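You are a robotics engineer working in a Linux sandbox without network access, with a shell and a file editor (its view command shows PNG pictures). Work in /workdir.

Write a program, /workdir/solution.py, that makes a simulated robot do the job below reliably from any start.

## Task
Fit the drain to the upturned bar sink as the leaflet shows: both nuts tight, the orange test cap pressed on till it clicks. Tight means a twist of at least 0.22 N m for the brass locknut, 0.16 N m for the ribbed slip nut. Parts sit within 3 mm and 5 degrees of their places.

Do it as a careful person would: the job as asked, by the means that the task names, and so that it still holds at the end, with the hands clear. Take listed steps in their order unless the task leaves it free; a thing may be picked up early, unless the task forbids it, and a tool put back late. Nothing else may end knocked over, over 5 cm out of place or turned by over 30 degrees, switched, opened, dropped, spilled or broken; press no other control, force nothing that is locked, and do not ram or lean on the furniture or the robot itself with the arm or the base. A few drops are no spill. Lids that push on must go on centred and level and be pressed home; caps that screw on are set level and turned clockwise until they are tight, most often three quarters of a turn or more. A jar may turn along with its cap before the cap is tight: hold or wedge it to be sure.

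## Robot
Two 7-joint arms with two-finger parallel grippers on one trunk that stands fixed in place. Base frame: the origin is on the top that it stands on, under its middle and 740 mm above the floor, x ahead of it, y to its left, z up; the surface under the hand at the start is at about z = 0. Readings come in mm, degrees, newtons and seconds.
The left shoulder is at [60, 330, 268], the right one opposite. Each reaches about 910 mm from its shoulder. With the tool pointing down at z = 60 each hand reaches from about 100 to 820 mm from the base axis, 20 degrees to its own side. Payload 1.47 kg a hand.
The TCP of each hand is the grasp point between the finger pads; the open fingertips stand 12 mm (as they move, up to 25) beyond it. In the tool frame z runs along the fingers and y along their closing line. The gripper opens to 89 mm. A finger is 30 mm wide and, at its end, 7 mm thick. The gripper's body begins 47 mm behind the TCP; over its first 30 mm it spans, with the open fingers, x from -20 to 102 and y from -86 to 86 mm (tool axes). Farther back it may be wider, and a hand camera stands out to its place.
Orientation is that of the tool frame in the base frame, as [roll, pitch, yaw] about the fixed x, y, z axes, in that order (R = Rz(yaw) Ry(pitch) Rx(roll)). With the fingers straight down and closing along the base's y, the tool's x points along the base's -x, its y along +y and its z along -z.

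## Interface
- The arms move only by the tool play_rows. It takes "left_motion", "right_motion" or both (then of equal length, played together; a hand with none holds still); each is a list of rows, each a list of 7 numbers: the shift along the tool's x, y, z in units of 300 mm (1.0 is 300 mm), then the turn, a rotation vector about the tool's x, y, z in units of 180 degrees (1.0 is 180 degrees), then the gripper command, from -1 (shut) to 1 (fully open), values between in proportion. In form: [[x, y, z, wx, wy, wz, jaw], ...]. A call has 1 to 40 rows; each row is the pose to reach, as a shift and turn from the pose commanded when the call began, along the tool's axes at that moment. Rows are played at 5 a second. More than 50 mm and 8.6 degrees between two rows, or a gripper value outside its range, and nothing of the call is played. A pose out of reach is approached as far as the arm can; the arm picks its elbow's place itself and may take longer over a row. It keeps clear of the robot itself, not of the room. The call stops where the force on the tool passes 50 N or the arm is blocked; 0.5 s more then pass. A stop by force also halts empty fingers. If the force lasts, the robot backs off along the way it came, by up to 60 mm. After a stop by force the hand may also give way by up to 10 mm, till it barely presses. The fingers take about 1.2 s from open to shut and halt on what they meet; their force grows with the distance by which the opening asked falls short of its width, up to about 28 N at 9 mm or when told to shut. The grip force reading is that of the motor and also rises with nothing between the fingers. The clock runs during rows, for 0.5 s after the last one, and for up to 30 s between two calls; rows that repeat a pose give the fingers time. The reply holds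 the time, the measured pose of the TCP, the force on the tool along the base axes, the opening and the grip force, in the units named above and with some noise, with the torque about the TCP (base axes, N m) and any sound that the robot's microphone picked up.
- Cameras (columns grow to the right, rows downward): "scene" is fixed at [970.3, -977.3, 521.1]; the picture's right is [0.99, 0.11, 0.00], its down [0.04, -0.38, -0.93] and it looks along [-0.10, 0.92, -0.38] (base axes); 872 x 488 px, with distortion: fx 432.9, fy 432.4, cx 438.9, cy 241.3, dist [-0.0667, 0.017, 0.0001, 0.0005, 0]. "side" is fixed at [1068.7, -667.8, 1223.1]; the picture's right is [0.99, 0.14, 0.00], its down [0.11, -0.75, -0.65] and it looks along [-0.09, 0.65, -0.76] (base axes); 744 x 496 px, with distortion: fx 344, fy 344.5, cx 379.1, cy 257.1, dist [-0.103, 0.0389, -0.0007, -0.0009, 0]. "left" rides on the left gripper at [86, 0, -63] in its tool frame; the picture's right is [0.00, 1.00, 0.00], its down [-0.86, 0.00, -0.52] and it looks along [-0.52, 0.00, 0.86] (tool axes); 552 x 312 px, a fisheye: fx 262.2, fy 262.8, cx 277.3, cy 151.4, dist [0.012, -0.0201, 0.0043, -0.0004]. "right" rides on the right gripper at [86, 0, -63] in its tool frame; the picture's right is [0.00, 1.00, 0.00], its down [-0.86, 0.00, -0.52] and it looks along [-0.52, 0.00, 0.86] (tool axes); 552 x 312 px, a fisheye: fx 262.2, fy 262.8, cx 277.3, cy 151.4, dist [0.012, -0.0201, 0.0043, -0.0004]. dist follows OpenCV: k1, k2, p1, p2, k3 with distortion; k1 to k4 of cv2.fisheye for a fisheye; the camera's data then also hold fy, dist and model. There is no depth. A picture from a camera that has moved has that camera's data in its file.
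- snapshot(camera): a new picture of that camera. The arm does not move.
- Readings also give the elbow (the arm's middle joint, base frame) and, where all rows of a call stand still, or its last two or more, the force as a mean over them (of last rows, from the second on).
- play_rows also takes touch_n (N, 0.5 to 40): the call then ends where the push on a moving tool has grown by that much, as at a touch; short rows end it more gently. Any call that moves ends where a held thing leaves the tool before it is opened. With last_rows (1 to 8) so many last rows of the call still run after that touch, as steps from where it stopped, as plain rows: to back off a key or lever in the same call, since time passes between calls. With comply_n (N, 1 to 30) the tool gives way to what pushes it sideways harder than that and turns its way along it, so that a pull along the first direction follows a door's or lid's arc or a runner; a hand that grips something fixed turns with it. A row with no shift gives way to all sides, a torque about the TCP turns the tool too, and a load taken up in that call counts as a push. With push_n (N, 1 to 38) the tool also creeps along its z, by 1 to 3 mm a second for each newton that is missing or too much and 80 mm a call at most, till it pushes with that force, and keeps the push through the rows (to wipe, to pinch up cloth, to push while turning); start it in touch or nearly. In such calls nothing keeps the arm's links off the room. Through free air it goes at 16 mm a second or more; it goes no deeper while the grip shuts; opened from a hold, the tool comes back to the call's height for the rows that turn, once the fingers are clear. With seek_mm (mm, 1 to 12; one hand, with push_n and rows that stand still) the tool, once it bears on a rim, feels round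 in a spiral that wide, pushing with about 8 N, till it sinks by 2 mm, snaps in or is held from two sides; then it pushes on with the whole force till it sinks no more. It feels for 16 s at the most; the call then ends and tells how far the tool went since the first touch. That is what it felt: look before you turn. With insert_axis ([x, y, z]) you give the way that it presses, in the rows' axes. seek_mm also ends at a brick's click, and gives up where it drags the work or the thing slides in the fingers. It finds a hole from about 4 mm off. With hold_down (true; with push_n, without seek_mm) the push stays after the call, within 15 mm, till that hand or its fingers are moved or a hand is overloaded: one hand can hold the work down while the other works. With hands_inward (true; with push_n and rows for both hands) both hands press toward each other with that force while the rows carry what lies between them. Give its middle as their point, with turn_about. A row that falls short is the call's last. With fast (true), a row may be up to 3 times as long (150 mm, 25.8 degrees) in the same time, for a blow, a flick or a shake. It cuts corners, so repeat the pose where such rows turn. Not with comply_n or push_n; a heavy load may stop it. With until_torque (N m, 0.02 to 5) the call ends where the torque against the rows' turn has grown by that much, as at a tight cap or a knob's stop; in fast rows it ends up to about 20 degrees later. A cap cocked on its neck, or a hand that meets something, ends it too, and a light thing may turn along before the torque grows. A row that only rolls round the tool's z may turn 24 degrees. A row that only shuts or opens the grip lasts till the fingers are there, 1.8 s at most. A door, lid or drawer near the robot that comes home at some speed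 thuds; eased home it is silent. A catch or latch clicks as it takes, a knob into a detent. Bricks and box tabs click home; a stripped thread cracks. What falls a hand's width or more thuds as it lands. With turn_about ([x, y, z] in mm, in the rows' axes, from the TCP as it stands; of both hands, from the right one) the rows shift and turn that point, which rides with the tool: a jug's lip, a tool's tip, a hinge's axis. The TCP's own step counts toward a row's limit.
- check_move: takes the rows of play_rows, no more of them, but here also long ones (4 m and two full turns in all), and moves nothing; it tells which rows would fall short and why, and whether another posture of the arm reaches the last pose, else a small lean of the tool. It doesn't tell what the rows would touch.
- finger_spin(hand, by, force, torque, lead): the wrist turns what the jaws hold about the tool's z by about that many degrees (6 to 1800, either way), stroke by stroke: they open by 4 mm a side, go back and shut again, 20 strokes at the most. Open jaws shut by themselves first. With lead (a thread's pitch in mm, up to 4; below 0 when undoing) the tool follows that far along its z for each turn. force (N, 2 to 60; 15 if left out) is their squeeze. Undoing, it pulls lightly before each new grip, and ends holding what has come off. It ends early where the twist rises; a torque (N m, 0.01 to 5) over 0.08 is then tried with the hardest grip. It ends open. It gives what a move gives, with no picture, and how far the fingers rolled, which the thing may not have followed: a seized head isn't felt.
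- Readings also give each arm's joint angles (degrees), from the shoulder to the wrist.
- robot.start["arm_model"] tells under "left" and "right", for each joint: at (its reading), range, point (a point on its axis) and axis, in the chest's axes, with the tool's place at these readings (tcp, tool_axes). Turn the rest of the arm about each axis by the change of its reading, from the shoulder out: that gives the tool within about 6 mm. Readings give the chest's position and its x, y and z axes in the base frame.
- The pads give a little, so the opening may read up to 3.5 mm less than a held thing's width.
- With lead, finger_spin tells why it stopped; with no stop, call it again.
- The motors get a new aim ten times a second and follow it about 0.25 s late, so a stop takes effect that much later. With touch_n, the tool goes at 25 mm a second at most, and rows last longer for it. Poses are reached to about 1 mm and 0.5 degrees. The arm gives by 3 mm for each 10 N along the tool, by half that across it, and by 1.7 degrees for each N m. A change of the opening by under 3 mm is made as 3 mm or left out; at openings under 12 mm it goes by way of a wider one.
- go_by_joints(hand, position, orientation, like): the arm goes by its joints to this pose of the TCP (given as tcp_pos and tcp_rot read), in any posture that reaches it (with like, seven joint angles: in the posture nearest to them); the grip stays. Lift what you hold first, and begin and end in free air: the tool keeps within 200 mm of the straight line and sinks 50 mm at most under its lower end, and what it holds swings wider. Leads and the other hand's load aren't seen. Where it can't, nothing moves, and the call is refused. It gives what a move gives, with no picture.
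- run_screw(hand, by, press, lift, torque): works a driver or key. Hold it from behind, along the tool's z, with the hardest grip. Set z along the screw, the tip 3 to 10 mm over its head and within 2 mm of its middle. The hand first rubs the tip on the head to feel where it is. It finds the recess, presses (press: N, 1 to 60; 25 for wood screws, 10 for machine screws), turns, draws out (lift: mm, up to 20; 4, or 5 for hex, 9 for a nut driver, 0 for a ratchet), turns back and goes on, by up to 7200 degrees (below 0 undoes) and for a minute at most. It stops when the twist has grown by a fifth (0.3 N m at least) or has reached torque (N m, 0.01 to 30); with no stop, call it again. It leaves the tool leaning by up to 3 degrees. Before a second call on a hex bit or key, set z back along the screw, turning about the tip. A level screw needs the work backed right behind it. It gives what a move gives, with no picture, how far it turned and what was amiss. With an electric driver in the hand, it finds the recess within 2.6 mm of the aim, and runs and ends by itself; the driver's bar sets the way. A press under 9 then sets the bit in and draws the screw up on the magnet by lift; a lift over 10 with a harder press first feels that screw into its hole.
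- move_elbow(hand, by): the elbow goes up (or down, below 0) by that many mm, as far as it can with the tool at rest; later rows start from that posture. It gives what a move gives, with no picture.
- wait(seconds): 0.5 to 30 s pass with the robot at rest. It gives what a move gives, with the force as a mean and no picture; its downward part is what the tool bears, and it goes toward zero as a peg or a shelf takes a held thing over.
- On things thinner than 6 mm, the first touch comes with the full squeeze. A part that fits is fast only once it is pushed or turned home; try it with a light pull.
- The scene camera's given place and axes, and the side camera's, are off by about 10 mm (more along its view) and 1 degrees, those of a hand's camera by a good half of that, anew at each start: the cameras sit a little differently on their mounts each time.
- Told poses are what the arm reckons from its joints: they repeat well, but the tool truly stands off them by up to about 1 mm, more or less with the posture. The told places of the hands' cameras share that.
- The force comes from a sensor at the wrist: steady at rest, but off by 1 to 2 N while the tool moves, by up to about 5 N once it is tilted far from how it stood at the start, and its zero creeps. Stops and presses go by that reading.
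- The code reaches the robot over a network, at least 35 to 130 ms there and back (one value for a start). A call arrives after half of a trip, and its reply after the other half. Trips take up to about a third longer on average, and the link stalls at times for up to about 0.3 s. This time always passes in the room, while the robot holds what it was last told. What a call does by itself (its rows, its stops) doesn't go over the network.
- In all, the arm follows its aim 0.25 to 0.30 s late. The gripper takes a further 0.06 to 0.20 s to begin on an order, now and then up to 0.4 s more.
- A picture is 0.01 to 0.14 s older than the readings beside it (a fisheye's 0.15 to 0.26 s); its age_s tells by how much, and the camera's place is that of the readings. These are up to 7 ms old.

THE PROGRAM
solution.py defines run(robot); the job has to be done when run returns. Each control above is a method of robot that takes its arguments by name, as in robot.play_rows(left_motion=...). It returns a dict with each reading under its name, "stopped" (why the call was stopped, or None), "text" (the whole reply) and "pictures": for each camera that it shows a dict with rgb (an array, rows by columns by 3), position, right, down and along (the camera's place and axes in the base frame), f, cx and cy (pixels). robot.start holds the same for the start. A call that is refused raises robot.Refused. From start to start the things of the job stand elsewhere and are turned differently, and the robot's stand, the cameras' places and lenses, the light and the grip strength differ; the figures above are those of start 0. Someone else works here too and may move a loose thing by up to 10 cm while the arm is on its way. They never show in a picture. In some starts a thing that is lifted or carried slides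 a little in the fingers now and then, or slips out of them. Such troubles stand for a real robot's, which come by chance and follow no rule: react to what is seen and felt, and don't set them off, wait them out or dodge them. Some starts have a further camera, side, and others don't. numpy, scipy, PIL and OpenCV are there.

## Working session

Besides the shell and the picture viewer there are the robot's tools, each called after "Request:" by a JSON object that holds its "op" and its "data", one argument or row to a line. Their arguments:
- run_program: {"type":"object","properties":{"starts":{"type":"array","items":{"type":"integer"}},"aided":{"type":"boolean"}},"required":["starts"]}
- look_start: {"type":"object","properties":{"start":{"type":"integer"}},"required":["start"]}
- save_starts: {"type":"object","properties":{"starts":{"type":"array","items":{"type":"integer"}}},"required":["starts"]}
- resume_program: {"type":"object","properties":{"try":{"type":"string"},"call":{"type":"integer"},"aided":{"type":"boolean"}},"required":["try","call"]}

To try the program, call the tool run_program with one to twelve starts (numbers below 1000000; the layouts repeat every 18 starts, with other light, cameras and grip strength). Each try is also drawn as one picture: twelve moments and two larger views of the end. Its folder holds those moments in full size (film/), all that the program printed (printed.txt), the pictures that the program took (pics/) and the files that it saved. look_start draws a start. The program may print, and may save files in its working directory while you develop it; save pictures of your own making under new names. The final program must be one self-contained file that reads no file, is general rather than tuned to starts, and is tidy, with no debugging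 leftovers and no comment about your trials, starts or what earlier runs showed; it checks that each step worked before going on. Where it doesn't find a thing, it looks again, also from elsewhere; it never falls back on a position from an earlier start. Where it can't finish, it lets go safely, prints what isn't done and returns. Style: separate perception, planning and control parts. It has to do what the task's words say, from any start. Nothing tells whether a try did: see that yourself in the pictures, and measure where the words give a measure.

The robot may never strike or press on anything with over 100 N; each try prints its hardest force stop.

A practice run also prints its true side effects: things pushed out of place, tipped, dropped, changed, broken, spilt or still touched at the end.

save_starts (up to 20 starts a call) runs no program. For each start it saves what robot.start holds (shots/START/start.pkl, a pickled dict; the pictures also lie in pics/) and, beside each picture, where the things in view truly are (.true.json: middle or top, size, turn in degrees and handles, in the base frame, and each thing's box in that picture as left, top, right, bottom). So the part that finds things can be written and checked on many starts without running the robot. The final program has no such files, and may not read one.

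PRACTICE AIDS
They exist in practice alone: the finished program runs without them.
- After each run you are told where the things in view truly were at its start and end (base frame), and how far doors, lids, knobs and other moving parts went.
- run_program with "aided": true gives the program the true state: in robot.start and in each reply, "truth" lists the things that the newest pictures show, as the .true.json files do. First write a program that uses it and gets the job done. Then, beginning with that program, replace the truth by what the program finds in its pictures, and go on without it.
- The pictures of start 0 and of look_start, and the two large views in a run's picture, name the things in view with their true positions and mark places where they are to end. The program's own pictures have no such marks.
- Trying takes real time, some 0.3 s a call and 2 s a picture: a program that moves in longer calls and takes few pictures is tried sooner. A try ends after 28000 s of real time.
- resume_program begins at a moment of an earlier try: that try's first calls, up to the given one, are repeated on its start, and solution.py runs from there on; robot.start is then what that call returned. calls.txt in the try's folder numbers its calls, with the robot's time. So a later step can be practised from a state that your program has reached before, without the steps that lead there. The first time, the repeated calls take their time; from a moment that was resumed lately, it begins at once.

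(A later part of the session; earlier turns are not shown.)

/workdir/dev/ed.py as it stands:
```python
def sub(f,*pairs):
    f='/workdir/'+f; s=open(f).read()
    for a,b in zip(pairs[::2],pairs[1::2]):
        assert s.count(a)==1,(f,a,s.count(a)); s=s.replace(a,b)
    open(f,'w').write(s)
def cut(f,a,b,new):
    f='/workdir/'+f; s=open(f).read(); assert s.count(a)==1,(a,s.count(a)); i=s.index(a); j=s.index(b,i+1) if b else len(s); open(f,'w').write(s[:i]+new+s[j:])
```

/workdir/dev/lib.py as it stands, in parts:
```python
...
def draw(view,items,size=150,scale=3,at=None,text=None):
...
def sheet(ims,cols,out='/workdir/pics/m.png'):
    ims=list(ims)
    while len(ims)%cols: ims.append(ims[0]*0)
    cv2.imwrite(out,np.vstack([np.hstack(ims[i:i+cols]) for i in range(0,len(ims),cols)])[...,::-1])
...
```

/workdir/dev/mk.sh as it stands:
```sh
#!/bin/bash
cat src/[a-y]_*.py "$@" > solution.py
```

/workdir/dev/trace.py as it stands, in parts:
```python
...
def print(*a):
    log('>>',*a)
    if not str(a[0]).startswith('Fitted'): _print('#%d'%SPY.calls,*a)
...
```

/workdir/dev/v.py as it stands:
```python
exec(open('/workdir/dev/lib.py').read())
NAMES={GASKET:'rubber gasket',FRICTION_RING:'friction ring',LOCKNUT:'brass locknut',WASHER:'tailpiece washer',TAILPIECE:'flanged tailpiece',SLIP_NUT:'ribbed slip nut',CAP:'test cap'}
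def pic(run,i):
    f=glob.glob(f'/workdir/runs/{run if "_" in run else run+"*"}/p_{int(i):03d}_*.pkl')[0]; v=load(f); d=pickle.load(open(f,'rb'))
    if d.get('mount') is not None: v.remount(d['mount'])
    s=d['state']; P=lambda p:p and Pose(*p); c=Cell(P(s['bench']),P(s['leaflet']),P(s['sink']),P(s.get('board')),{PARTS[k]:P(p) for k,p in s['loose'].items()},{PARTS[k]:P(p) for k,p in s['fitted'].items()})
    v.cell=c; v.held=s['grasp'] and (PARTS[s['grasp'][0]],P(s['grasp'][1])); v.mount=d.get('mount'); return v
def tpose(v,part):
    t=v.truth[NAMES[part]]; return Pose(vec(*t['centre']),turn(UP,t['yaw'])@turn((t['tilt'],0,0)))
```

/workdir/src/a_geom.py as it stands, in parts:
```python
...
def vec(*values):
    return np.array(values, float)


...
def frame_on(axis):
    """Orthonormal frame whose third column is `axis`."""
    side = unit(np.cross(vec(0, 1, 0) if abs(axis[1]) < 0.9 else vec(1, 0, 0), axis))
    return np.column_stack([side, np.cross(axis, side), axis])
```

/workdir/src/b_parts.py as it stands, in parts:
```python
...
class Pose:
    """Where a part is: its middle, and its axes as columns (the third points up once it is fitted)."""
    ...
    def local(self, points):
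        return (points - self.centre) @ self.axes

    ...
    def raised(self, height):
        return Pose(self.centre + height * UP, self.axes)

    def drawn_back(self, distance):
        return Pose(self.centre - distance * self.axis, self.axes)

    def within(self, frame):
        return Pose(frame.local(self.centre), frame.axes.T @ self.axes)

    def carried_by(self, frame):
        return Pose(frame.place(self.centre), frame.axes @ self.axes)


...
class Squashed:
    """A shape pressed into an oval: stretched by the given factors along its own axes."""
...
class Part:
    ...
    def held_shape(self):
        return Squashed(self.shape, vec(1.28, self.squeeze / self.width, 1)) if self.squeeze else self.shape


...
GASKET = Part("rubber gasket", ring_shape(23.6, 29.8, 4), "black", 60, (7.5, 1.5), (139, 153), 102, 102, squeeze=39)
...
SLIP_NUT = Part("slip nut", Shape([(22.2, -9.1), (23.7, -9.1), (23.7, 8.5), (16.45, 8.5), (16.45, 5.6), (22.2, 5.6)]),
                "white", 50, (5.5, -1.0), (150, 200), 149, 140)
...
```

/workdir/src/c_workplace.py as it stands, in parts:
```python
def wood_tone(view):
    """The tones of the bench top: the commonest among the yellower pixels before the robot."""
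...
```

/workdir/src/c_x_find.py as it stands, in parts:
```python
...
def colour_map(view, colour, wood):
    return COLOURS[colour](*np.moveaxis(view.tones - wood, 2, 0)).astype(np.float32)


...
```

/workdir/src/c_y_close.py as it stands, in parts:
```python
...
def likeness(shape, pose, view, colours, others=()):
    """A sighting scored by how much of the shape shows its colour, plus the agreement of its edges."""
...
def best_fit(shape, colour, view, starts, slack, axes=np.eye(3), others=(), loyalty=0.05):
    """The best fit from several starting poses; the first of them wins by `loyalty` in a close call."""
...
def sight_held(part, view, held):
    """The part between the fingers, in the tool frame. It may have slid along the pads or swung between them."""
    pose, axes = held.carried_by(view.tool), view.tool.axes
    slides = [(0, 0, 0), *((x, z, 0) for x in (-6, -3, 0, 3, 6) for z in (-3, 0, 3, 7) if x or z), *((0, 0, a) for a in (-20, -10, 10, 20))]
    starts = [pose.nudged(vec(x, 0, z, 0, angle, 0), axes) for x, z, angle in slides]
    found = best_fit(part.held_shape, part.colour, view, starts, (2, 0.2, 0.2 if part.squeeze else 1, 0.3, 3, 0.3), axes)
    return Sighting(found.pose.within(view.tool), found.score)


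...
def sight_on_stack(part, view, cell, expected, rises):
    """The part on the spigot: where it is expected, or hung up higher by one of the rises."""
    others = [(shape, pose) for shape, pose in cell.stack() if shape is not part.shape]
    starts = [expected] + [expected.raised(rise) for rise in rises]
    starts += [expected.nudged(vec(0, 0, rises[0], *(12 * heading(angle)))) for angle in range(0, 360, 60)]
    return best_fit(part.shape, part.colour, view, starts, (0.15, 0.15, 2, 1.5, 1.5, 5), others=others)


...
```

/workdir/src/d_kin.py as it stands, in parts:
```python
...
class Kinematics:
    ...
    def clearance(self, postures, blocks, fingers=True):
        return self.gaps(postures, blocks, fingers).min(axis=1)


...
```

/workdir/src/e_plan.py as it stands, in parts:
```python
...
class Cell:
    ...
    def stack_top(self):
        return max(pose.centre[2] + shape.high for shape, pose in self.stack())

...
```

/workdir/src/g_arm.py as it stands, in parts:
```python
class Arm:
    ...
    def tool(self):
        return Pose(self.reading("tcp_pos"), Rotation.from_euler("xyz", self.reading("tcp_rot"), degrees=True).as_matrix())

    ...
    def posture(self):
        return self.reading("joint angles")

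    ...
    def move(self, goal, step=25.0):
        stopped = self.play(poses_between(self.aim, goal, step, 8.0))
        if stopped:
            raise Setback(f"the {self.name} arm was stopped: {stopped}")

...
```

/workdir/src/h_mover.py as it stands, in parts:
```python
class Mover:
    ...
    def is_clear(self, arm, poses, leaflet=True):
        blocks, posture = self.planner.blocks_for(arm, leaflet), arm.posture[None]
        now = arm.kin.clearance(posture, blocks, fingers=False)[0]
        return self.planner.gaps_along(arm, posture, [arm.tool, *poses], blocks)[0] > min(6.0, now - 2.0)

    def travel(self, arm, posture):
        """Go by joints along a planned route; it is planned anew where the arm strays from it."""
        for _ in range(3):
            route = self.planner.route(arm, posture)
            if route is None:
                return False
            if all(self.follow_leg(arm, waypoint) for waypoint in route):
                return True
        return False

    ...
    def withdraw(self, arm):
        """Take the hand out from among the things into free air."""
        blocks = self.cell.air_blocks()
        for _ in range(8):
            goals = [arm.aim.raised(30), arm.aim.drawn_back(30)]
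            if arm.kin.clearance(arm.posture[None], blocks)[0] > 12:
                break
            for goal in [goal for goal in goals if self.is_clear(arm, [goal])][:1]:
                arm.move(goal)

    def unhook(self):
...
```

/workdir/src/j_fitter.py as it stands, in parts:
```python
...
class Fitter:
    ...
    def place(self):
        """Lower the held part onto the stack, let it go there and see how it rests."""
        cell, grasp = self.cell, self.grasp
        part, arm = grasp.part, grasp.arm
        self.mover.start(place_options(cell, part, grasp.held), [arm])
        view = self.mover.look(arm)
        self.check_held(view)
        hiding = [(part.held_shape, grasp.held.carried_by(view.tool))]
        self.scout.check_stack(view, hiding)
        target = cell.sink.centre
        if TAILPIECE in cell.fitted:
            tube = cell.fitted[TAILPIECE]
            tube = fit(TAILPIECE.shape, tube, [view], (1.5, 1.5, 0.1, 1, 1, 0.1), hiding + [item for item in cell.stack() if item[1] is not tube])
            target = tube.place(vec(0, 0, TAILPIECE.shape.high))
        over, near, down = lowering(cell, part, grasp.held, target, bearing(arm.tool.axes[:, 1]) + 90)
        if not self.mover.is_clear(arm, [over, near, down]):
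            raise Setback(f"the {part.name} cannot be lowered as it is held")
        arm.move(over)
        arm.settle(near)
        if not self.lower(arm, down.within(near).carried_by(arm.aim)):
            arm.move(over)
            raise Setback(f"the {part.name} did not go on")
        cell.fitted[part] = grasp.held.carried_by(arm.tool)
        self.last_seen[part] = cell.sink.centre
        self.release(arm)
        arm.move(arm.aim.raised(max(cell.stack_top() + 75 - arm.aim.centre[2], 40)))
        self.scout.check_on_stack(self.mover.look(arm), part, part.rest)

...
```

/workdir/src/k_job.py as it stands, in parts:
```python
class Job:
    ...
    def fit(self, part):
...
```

View /workdir/pics/m.png

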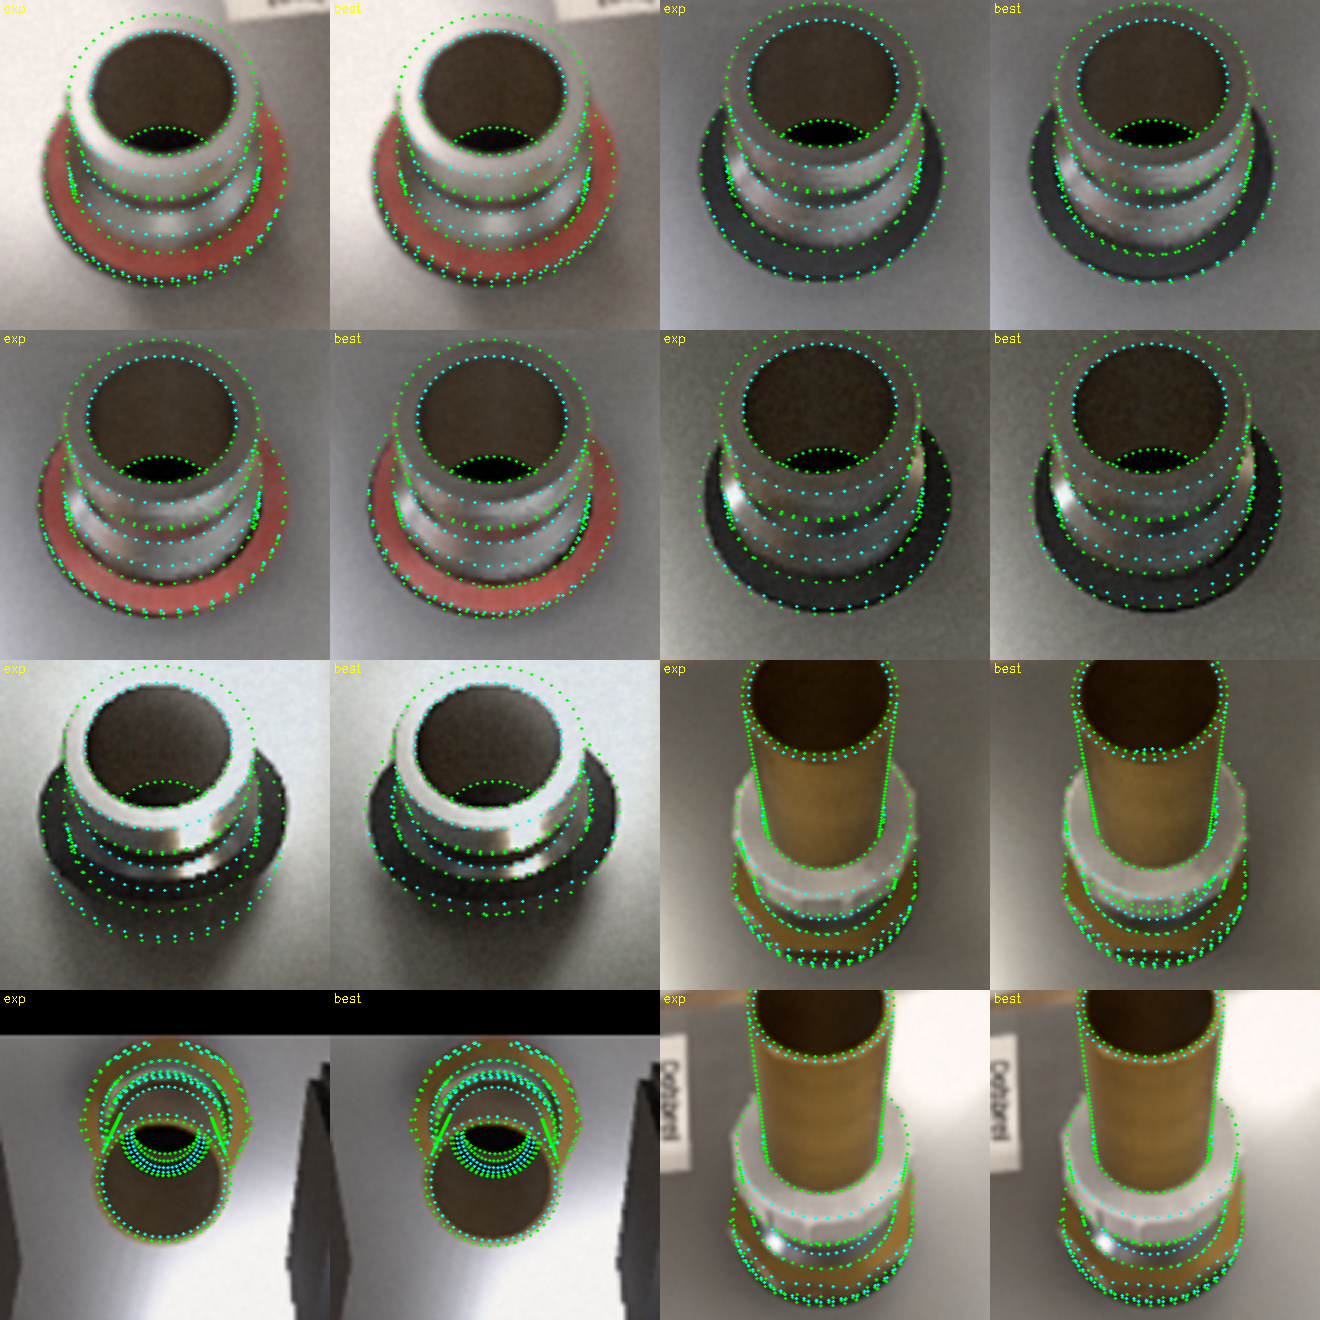

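```bash
cd /workdir; cat > dev/h2.py <<'E'
exec(open('/workdir/dev/v.py').read())
ims=[]
L=[('025_start0',13),('026_start19',13),('026_start20',13),('026_start25',19),('026_start25',20),('026_start28',14)]
for fx,fy,fz in ((1.28,.65,1),(1.2,.65,1),(1.25,.65,1),(1.3,.65,1),(1.35,.65,1),(1.25,.68,1),(1.3,.68,1),(1.3,.62,1)):
    res=[]
    for run,i in L:
        v=pic(run,i); h=v.held[1]; h=Pose(h.centre,frame_on(h.axis)); sh=Squashed(GASKET.shape,vec(fx,fy,fz)); col=colour_map(v,'black',wood_tone(v))
        p=fit(sh,h.carried_by(v.tool),[v],(2,0.2,0.2,0.3,0.3,0.3),(),v.tool.axes); l=likeness(sh,p,v,col); res.append('%.2f x%.1f'%(l.score,(p.within(v.tool).centre-v.tool.local(tpose(v,GASKET).centre))[0]))
        if (fx,fy)==(1.28,.65): ims.append(draw(v,[(sh,p)],size=220,scale=2))
    print(fx,fy,res)
sheet(ims,3)
E
python dev/h2.py
```

```text
1.28 0.65 ['0.46 x0.9', '0.56 x0.7', '0.60 x0.5', '0.65 x0.2', '0.91 x0.4', '0.78 x-0.8']
1.2 0.65 ['0.60 x0.7', '0.81 x0.4', '0.79 x-0.8', '0.84 x-1.1', '0.97 x-0.2', '0.84 x-1.8']
1.25 0.65 ['0.54 x1.8', '0.65 x0.9', '0.67 x0.3', '0.71 x-0.1', '0.99 x1.1', '0.81 x-1.7']
1.3 0.65 ['0.45 x0.2', '0.53 x0.8', '0.56 x0.2', '0.61 x0.8', '0.90 x0.0', '0.78 x-0.8']
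1.35 0.65 ['0.45 x1.1', '0.51 x1.1', '0.46 x-0.2', '0.59 x0.5', '0.87 x-1.3', '0.74 x-0.8']
1.25 0.68 ['0.51 x1.2', '0.56 x1.1', '0.56 x0.5', '0.64 x0.2', '0.87 x0.9', '0.80 x-2.0']
1.3 0.68 ['0.49 x2.1', '0.47 x0.7', '0.48 x0.9', '0.58 x0.6', '0.83 x-0.2', '0.68 x-0.8']
1.3 0.62 ['0.46 x-0.3', '0.61 x1.5', '0.57 x-0.1', '0.67 x0.0', '0.98 x-0.0', '0.83 x-0.5']
```

View /workdir/pics/m.png

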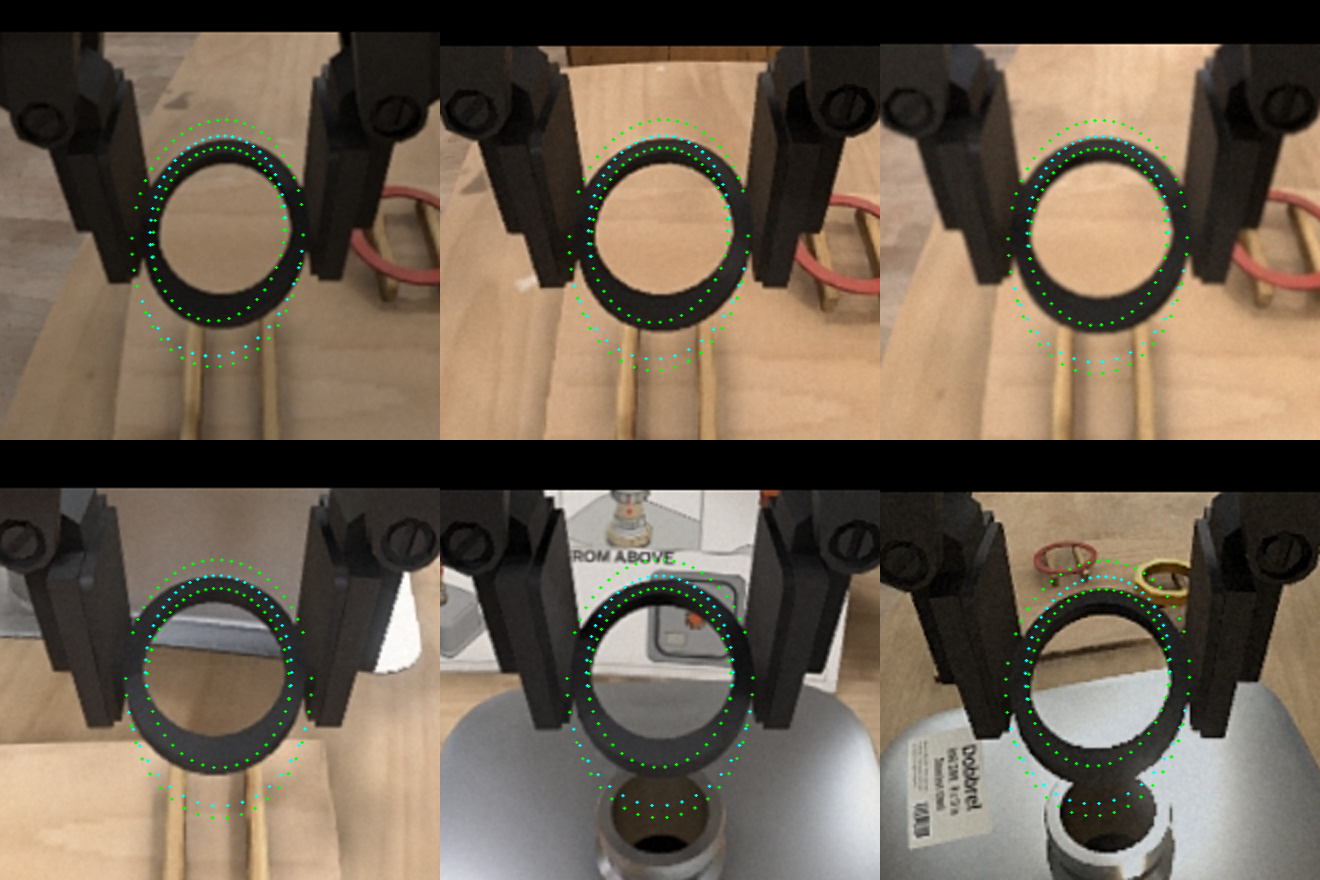

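```bash
cd /workdir; sed -i 's/for fx,fy,fz in .*/for fx,fy,fz in [(a,b,c) for a in (0.96,1.0,1.04,1.08) for b in (.62,.65) for c in (1,1.3)]:/; s/==(1.28,.65)/==(1.0,.65) and fz==1/' dev/h2.py; python dev/h2.py
```

```text
0.96 0.62 ['1.23 x1.0', '1.41 x1.0', '1.32 x0.6', '1.37 x-0.2', '1.45 x1.3', '1.58 x2.8']
0.96 0.62 ['1.11 x1.1', '1.33 x1.5', '1.29 x0.7', '1.34 x0.2', '1.39 x1.9', '1.30 x2.0']
0.96 0.65 ['1.19 x1.0', '1.44 x1.1', '1.36 x-0.1', '1.35 x0.2', '1.66 x1.4', '1.44 x2.8']
0.96 0.65 ['1.16 x1.3', '1.30 x1.4', '1.36 x0.7', '1.30 x0.2', '1.46 x1.9', '1.26 x1.9']
1.0 0.62 ['1.09 x1.2', '1.42 x0.9', '1.41 x0.3', '1.45 x-0.4', '1.45 x0.7', '1.29 x1.9']
1.0 0.62 ['1.05 x0.8', '1.29 x0.7', '1.27 x1.0', '1.33 x-0.3', '1.34 x0.8', '1.22 x2.2']
1.0 0.65 ['1.13 x1.7', '1.49 x0.9', '1.48 x0.3', '1.61 x-0.3', '1.59 x0.6', '1.13 x1.3']
1.0 0.65 ['1.03 x1.3', '1.22 x1.2', '1.31 x0.9', '1.22 x0.3', '1.41 x0.8', '0.95 x0.8']
1.04 0.62 ['0.88 x-0.8', '1.19 x1.9', '1.19 x0.9', '1.21 x0.8', '1.22 x-0.4', '1.03 x0.1']
1.04 0.62 ['0.84 x0.1', '1.08 x0.4', '1.11 x0.0', '1.25 x-0.8', '1.20 x0.1', '1.00 x0.6']
1.04 0.65 ['0.92 x0.3', '1.15 x2.1', '1.21 x0.9', '1.11 x-0.4', '1.23 x-0.5', '1.05 x-0.2']
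1.04 0.65 ['0.83 x0.7', '1.03 x1.1', '1.16 x-0.0', '1.13 x-0.5', '1.17 x0.0', '0.99 x-0.5']
1.08 0.62 ['0.90 x-1.9', '1.01 x0.6', '1.06 x0.4', '1.05 x0.3', '1.12 x-1.5', '1.07 x-0.0']
1.08 0.62 ['0.85 x-1.6', '0.94 x1.0', '0.99 x0.7', '1.07 x0.2', '1.06 x-0.9', '0.96 x0.4']
1.08 0.65 ['0.90 x-1.5', '1.09 x2.7', '1.00 x0.3', '1.05 x1.5', '1.12 x-1.8', '1.05 x-0.1']
1.08 0.65 ['0.87 x-1.3', '0.83 x1.1', '0.88 x-0.7', '1.01 x0.5', '1.01 x-1.1', '0.94 x0.1']
```

```bash
cd /workdir; cat > /tmp/e.py <<'E'
exec(open('/workdir/dev/ed.py').read())
sub('src/b_parts.py','vec(1.28, self.squeeze / self.width, 1)','vec(0.98, self.squeeze / self.width, 1)')
sub('src/c_y_close.py','(0.15, 0.15, 2, 1.5, 1.5, 5), others=others)','(0.7, 0.7, 1.5, 1.5, 1.5, 5), others=others, loyalty=0.1)',
 '(2, 0.2, 0.2 if part.squeeze else 1, 0.3, 3, 0.3), axes)','(2, 0.2, 0.4 if part.squeeze else 1, 0.3, 3, 0.3), axes, loyalty=0.08)')
sub('src/j_fitter.py','''        arm.move(arm.aim.raised(max(cell.stack_top() + 75 - arm.aim.centre[2], 40)))
''','''        back = max(cell.stack_top() + 75 - arm.aim.centre[2], 40)
        self.mover.move_clear(arm, [arm.aim.drawn_back(back), arm.aim.raised(back)])
''')
sub('src/h_mover.py','''            goals = [arm.aim.raised(30), arm.aim.drawn_back(30)]
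            if arm.kin.clearance(arm.posture[None], blocks)[0] > 12:
                break
            for goal in [goal for goal in goals if self.is_clear(arm, [goal])][:1]:
                arm.move(goal)
''','''            if arm.kin.clearance(arm.posture[None], blocks)[0] <= 12:
                self.move_clear(arm, [arm.aim.raised(30), arm.aim.drawn_back(30)])
''','''    def travel(self, arm, posture):''','''    def move_clear(self, arm, goals):
        """Move straight to the first of the goals that the arm has room for, if there is one."""
        for goal in goals:
            if self.is_clear(arm, [goal]):
                return arm.move(goal)

    def travel(self, arm, posture):''')
E
python /tmp/e.py; python dev/g8.py 025 026; cat dev/aid2.py | head -40; timeout 500 python dev/fake.py 0 1:180 7:300
```

```text
025_start0
  gasket p13 [ 1.52 -1.4  16.91] 0.5 s1.74 [ 0.62 -0.01 17.3 ]
  gasket p14 [ 1.36 -1.   16.93] 0.6 s1.63 [ 0.16  0.35 17.5 ]
   sket 0.47 dz-4.1 r1.4 t13/17 s1.47 | ring 0.44 dz-4.5 r1.0 t14/17 s1.43 | knut 0.56 dz-0.0 r0.1 t0/0 s1.46 | knut 0.59 dz0.0 r0.2 t0/0 s1.63 | sher 0.48 dz-0.5 r0.2 t0/0 s1.53 | iece 0.49 dz-0.7 r0.6 t1/0 s1.53 |  nut 0.52 dz5.2 r2.2 t1/0 s1.64 |  nut 0.52 dz-0.2 r0.1 t0/0 s1.25 |  cap 0.51 dz-1.4 r0.2 t0/0 s1.70 |  cap 0.54 dz-0.3 r0.2 t0/0 s1.67
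026_start19
  gasket p13 [ 0.61 -0.96 16.94] 0.4 s1.77 [-0.36 -0.08 16.9 ]
  gasket p14 [ 0.1  -0.67 17.02] 0.8 s1.63 [-0.59 -0.09 17.7 ]
   sket 0.57 dz0.5 r1.0 t1/0 s1.65 | ring 0.61 dz0.2 r0.0 t0/0 s1.54 | knut 0.62 dz0.3 r0.0 t0/0 s1.56 | knut 0.65 dz0.2 r0.2 t0/0 s1.64 | sher 0.53 dz-0.1 r0.3 t0/0 s1.49
026_start20
  gasket p13 [ 2.26 -0.67 16.57] 0.8 s1.64 [ 1.33 -1.39 17.6 ]
  gasket p14 [ 1.92 -0.7  16.66] 0.9 s1.52 [ 1.15 -1.32 17.2 ]
   sket 0.50 dz0.1 r1.0 t0/0 s1.58 | ring 0.56 dz0.4 r0.6 t0/0 s1.60 | knut 0.53 dz0.4 r0.1 t0/0 s1.48 | knut 0.61 dz0.7 r0.2 t0/0 s1.52 | sher 0.37 dz1.2 r0.5 t1/0 s1.47 | iece 0.50 dz-0.9 r0.5 t1/0 s1.54 |  nut 0.50 dz0.1 r0.2 t1/0 s1.50
026_start25
  gasket p13 [ 0.34 -0.01 16.29] 19.0 s0.49 [-0.45 -1.62 91.09]
  gasket p14 [ 5.7   0.01 19.22] 2.4 s0.52 [ 51.14 239.95 196.83]
  gasket p19 [ 0.01  0.68 16.96] 0.2 s1.66 [ 0.16 -0.01 17.4 ]
  gasket p20 [ 0.89 -0.41 17.09] 0.5 s1.72 [-0.07  0.44 18.1 ]
   sket 0.55 dz83.1 r0.1 t12/0 s0.73 | sket 0.62 dz-0.5 r0.6 t0/0 s1.60 | ring 0.61 dz-0.8 r0.8 t0/0 s1.76 | knut 0.63 dz0.3 r0.1 t0/0 s1.70 | knut 0.61 dz0.4 r0.2 t0/0 s1.62 | sher 0.52 dz-0.1 r0.2 t0/0 s1.46 | iece 0.51 dz0.1 r0.8 t1/0 s1.35 |  nut 0.55 dz5.6 r2.3 t0/0 s1.61
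026_start28
  gasket p13 [ 0.26 -0.02 18.32] 0.4 s1.78 [ 0.12  0.55 17.3 ]
  gasket p14 [ 0.1  -0.25 18.41] 0.4 s1.73 [ 0.04 -0.39 17.9 ]
   sket 0.50 dz-1.8 r0.7 t11/16 s1.47 | sket 0.56 dz-0.5 r0.9 t0/0 s1.67 | ring 0.64 dz-0.2 r0.1 t0/0 s1.67 | knut 0.63 dz0.3 r0.1 t0/0 s1.70 | knut 0.65 dz0.2 r0.2 t0/0 s1.65 | sher 0.55 dz-0.1 r0.0 t0/0 s1.58 | iece 0.54 dz-0.3 r0.5 t1/0 s1.53 |  nut 0.51 dz5.8 r2.4 t1/0 s1.61


import pickle,time
np.set_printoptions(precision=1,suppress=True,linewidth=200)
DY={s:50*(s in(2,12,13,14,16)) for s in range(18)}
NAMES={'rubber gasket':GASKET,'friction ring':FRICTION_RING,'brass locknut':LOCKNUT,'tailpiece washer':WASHER,'flanged tailpiece':TAILPIECE,'ribbed slip nut':SLIP_NUT,'test cap':CAP}
def true_cell(T,s):
    c=Cell(); L=T['leaflet']; S=T['upturned bar sink']
    c.leaflet=Pose(at_height(L['centre'],0),turn(UP,L['yaw']-90)); c.sink=Pose(at_height(S['centre'],140),turn(UP,S['yaw']))
    o,a=(vec(1040,330,0),-45) if s in(4,17) else (vec(700,658+DY[s],0),0)
    c.bench=Pose(o,turn(UP,a))
    for n,p in NAMES.items():
        if n in T:
            t=T[n]; po=Pose(vec(*t['centre']),turn(UP,t['yaw'])@turn((t['tilt'],0,0)))
            if gap_xy(po.centre,c.sink.centre)<10: c.fitted[p]=po
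            else: c.loose[p]=po
    return c
class Spy:
    """logs pictures with readings"""
    def __init__(s,robot): s.r=robot; s.Refused=robot.Refused; s.start=robot.start; s.last=dict(robot.start); s.n=0; s.T={t['name']:t for t in robot.start.get('truth',[])}; s.tag=''
    def __getattr__(s,name):
        def f(**k):
            try: r=getattr(s.r,name)(**k)
            except s.Refused as e: print('   REFUSED',name,str(e)[:300]); raise
            s.last.update(r); s.T.update({t['name']:t for t in r.get('truth',[]) or []})
            if name=='snapshot':
                s.n+=1; cam=k['camera']
                pickle.dump({'pic':r['pictures'][cam],'tag':s.tag,'read':{a:b for a,b in s.last.items() if a!='pictures'}},open(f'p_{s.n:03d}_{cam}.pkl','wb'))
            else:
                ex=[l[:150] for l in r['text'].split('\n') if not l.startswith(('left_','right_','chest','time','taken')) and 'joints allow' not in l and 'so far' not in l and 'as much as was asked' not in l and 'amount asked' not in l]
                if ex: print('   text',name,r['time'],ex)
            return r
        return f
def state(a,tag=''):
    print(tag,a.readings['time'],a.tool.centre,a.reading('tcp_rot'),'F',a.reading('ft_force'),'T',a.readings[a.name+'_wrist_torque'],'w',a.opening,a.reading('finger_force'))
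ARM={'arm_model': {'left': {'at': [19.26, -46.81, 11.0, 140.93, 8.01, 85.59, -153.64], 'range': [[-175.0, 175.0], [-116.0, 118.0], [-175.0, 175.0], [-3.0, 181.0], [-175.0, 175.0], [-95.0, 178.0], [-175.0, 175.0]], 'point': [[60.0, 330.0, 0.0], [60.0, 330.0, 0.0], [-141.7, 400.5, 200.6], [-111.7, 379.4, 238.1], [195.4, 216.3, 287.1], [195.4, 216.3, 287.1], [263.3, 182.9, 189.9]], 'axis': [[0.0, 0.0, -1.0], [0.3299, 0.944, 0.0], [0.6883, -0.2405, -0.6844], [0.4471, 0.8836, 0.1392], [-0.8944, 0.44, 0.0802], [0.4414, 0.8973, 0.0002], [0.0029, -0.0017, 1.0]], 'slides': [False, False, False, False, False, False, False], 'tcp': [262.9, 183.1, 40.1], 'tool_axes': [[-1.0, -0.003, 0.0029], [-0.003, 1.0, 0.0017], [-0.0029, 0.0017, -1.0]]}, 'right': {'at': [37.29, -8.2, 3.52, 108.95, 0.53, 79.24, -139.29], 'range': [[-175.0, 175.0], [-116.0, 118.0], [-175.0, 175.0], [-3.0, 181.0], [-175.0, 175.0], [-95.0, 178.0], [-175.0, 175.0]], 'point': [[60.0, -330.0, 0.0], [60.0, -330.0, 0.0], [26.8, -355.3, 290.0], [66.1, -321.3, 297.5], [331.7, -92.0, 309.7], [331.7, -92.0, 309.7], [389.4, -42.5, 212.7]], 'axis': [[0.0, 0.0, 1.0], [-0.6059, 0.7955, 0.0], [-0.1135, -0.0864, 0.9898], [-0.6531, 0.7572, -0.0088], [0.745, 0.6404, -0.1868], [-0.6518, 0.7584, 0.0003], [-0.0002, 0.0002, -1.0]], 'slides': [False, False, False, False, False, False, False], 'tcp': [389.3, -42.4, 62.9], 'tool_axes': [[-1.0, 0.0005, 0.0002], [0.0005, 1.0, 0.0002], [-0.0002, 0.0002, -1.0]]}}}
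0 7 calls 244 28s pi:R5/0 vi:L23/6 vi:L10/0 vi:L6/0 vi:L11/0 go:R8/0 pl:R7/0 go:R2/0 pl:R2/0 go:R9/7 pl:R2/0 sc:R1/0 go:L10/0 pl:L9/0 go:L22/11 pl:L2/0 go:L3/0 pl:L12/0 sc:L4/0 go:L29/22 pl:L3/0 pr:R2/0
1 7 calls 261 29s pi:R5/0 vi:L22/6 vi:L12/0 vi:L7/0 vi:L11/0 go:R7/0 pl:R3/0 go:R3/0 pl:R6/0 go:R15/12 pl:R5/0 sc:R1/0 go:L4/1 pl:L25/0 go:L16/2 pl:L7/0 go:L3/0 pl:L14/0 sc:R9/0 go:L8/0 pl:L12/0 pr:L10/0
7 7 calls 253 28s vi:L17/6 vi:L1/0 vi:L1/0 vi:L2/0 go:R3/0 pl:R2/0 go:R2/0 pl:R2/0 go:R10/7 pl:R3/0 sc:R2/0 go:R4/0 pl:R3/0 go:L45/44 se:L7/0 go:L19/4 pl:L5/0 go:L3/1 pl:L4/0 sc:R32/24 go:L1/0 pl:L4/0 pr:L3/0
```

```bash
cd /workdir; cat > /tmp/e.py <<'E'
exec(open('/workdir/dev/ed.py').read())
sub('src/c_y_close.py','''    return best_fit(part.shape, part.colour, view, starts, (0.7, 0.7, 1.5, 1.5, 1.5, 5)''','''    play = 0.2 if part is SLIP_NUT else 0.6
    return best_fit(part.shape, part.colour, view, starts, (play, play, 1.5, 1.5, 1.5, 5)''')
E
python /tmp/e.py; python dev/g8.py 025 026 | grep -v '^  gasket'; dev/mk.sh dev/trace.py
```

```text
025_start0
   sket 0.47 dz-3.9 r1.2 t13/17 s1.44 | ring 0.44 dz-4.3 r0.9 t14/17 s1.44 | knut 0.56 dz0.0 r0.1 t0/0 s1.46 | knut 0.59 dz0.1 r0.2 t0/0 s1.63 | sher 0.48 dz-0.5 r0.2 t0/0 s1.53 | iece 0.49 dz-0.5 r0.6 t1/0 s1.53 |  nut 0.52 dz-0.2 r0.0 t0/0 s1.49 |  nut 0.52 dz-0.2 r0.0 t0/0 s1.25 |  cap 0.51 dz-1.5 r0.2 t0/0 s1.70 |  cap 0.54 dz-0.3 r0.2 t0/0 s1.67
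026_start19
   sket 0.57 dz0.7 r0.9 t1/0 s1.64 | ring 0.61 dz0.2 r0.0 t0/0 s1.54 | knut 0.62 dz0.3 r0.0 t0/0 s1.56 | knut 0.65 dz0.2 r0.2 t0/0 s1.64 | sher 0.53 dz-0.0 r0.3 t0/0 s1.49
026_start20
   sket 0.50 dz0.2 r1.0 t0/0 s1.57 | ring 0.56 dz0.4 r0.6 t0/0 s1.59 | knut 0.53 dz0.3 r0.1 t0/0 s1.49 | knut 0.61 dz0.7 r0.2 t0/0 s1.52 | sher 0.37 dz1.3 r0.4 t1/0 s1.47 | iece 0.50 dz-0.9 r0.4 t1/0 s1.54 |  nut 0.50 dz-0.1 r0.0 t1/0 s1.49
026_start25
   sket 0.55 dz83.1 r0.1 t12/0 s0.73 | sket 0.62 dz-0.4 r0.5 t0/0 s1.60 | ring 0.61 dz-0.9 r0.8 t0/0 s1.76 | knut 0.63 dz0.3 r0.1 t0/0 s1.70 | knut 0.61 dz0.4 r0.1 t0/0 s1.62 | sher 0.52 dz-0.1 r0.2 t0/0 s1.46 | iece 0.51 dz0.2 r0.8 t1/0 s1.35 |  nut 0.55 dz-0.2 r0.0 t0/0 s1.48
026_start28
   sket 0.50 dz-0.5 r1.4 t13/16 s1.56 | sket 0.56 dz-0.5 r0.9 t0/0 s1.68 | ring 0.64 dz-0.2 r0.1 t0/0 s1.67 | knut 0.63 dz0.3 r0.1 t0/0 s1.70 | knut 0.65 dz0.3 r0.2 t0/0 s1.65 | sher 0.55 dz-0.1 r0.0 t0/0 s1.58 | iece 0.54 dz-0.4 r0.5 t1/0 s1.53 |  nut 0.51 dz5.4 r0.3 t12/0 s1.53
```

```bash
cd /workdir; cat > /tmp/e.py <<'E'
exec(open('/workdir/dev/ed.py').read())
sub('src/c_y_close.py','play = 0.2 if part is SLIP_NUT else 0.6','play, loyalty = (0.2, 0.2) if part is SLIP_NUT else (0.6, 0.1)','others=others, loyalty=0.1)','others=others, loyalty=loyalty)')
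E
python /tmp/e.py; python dev/g8.py 026_start28 | grep -v '^  gasket'; dev/mk.sh dev/trace.py
```

```text
026_start28
   sket 0.50 dz-0.5 r1.4 t13/16 s1.56 | sket 0.56 dz-0.5 r0.9 t0/0 s1.68 | ring 0.64 dz-0.2 r0.1 t0/0 s1.67 | knut 0.63 dz0.3 r0.1 t0/0 s1.70 | knut 0.65 dz0.3 r0.2 t0/0 s1.65 | sher 0.55 dz-0.1 r0.0 t0/0 s1.58 | iece 0.54 dz-0.4 r0.5 t1/0 s1.53 |  nut 0.51 dz-0.0 r0.0 t1/0 s1.42
```

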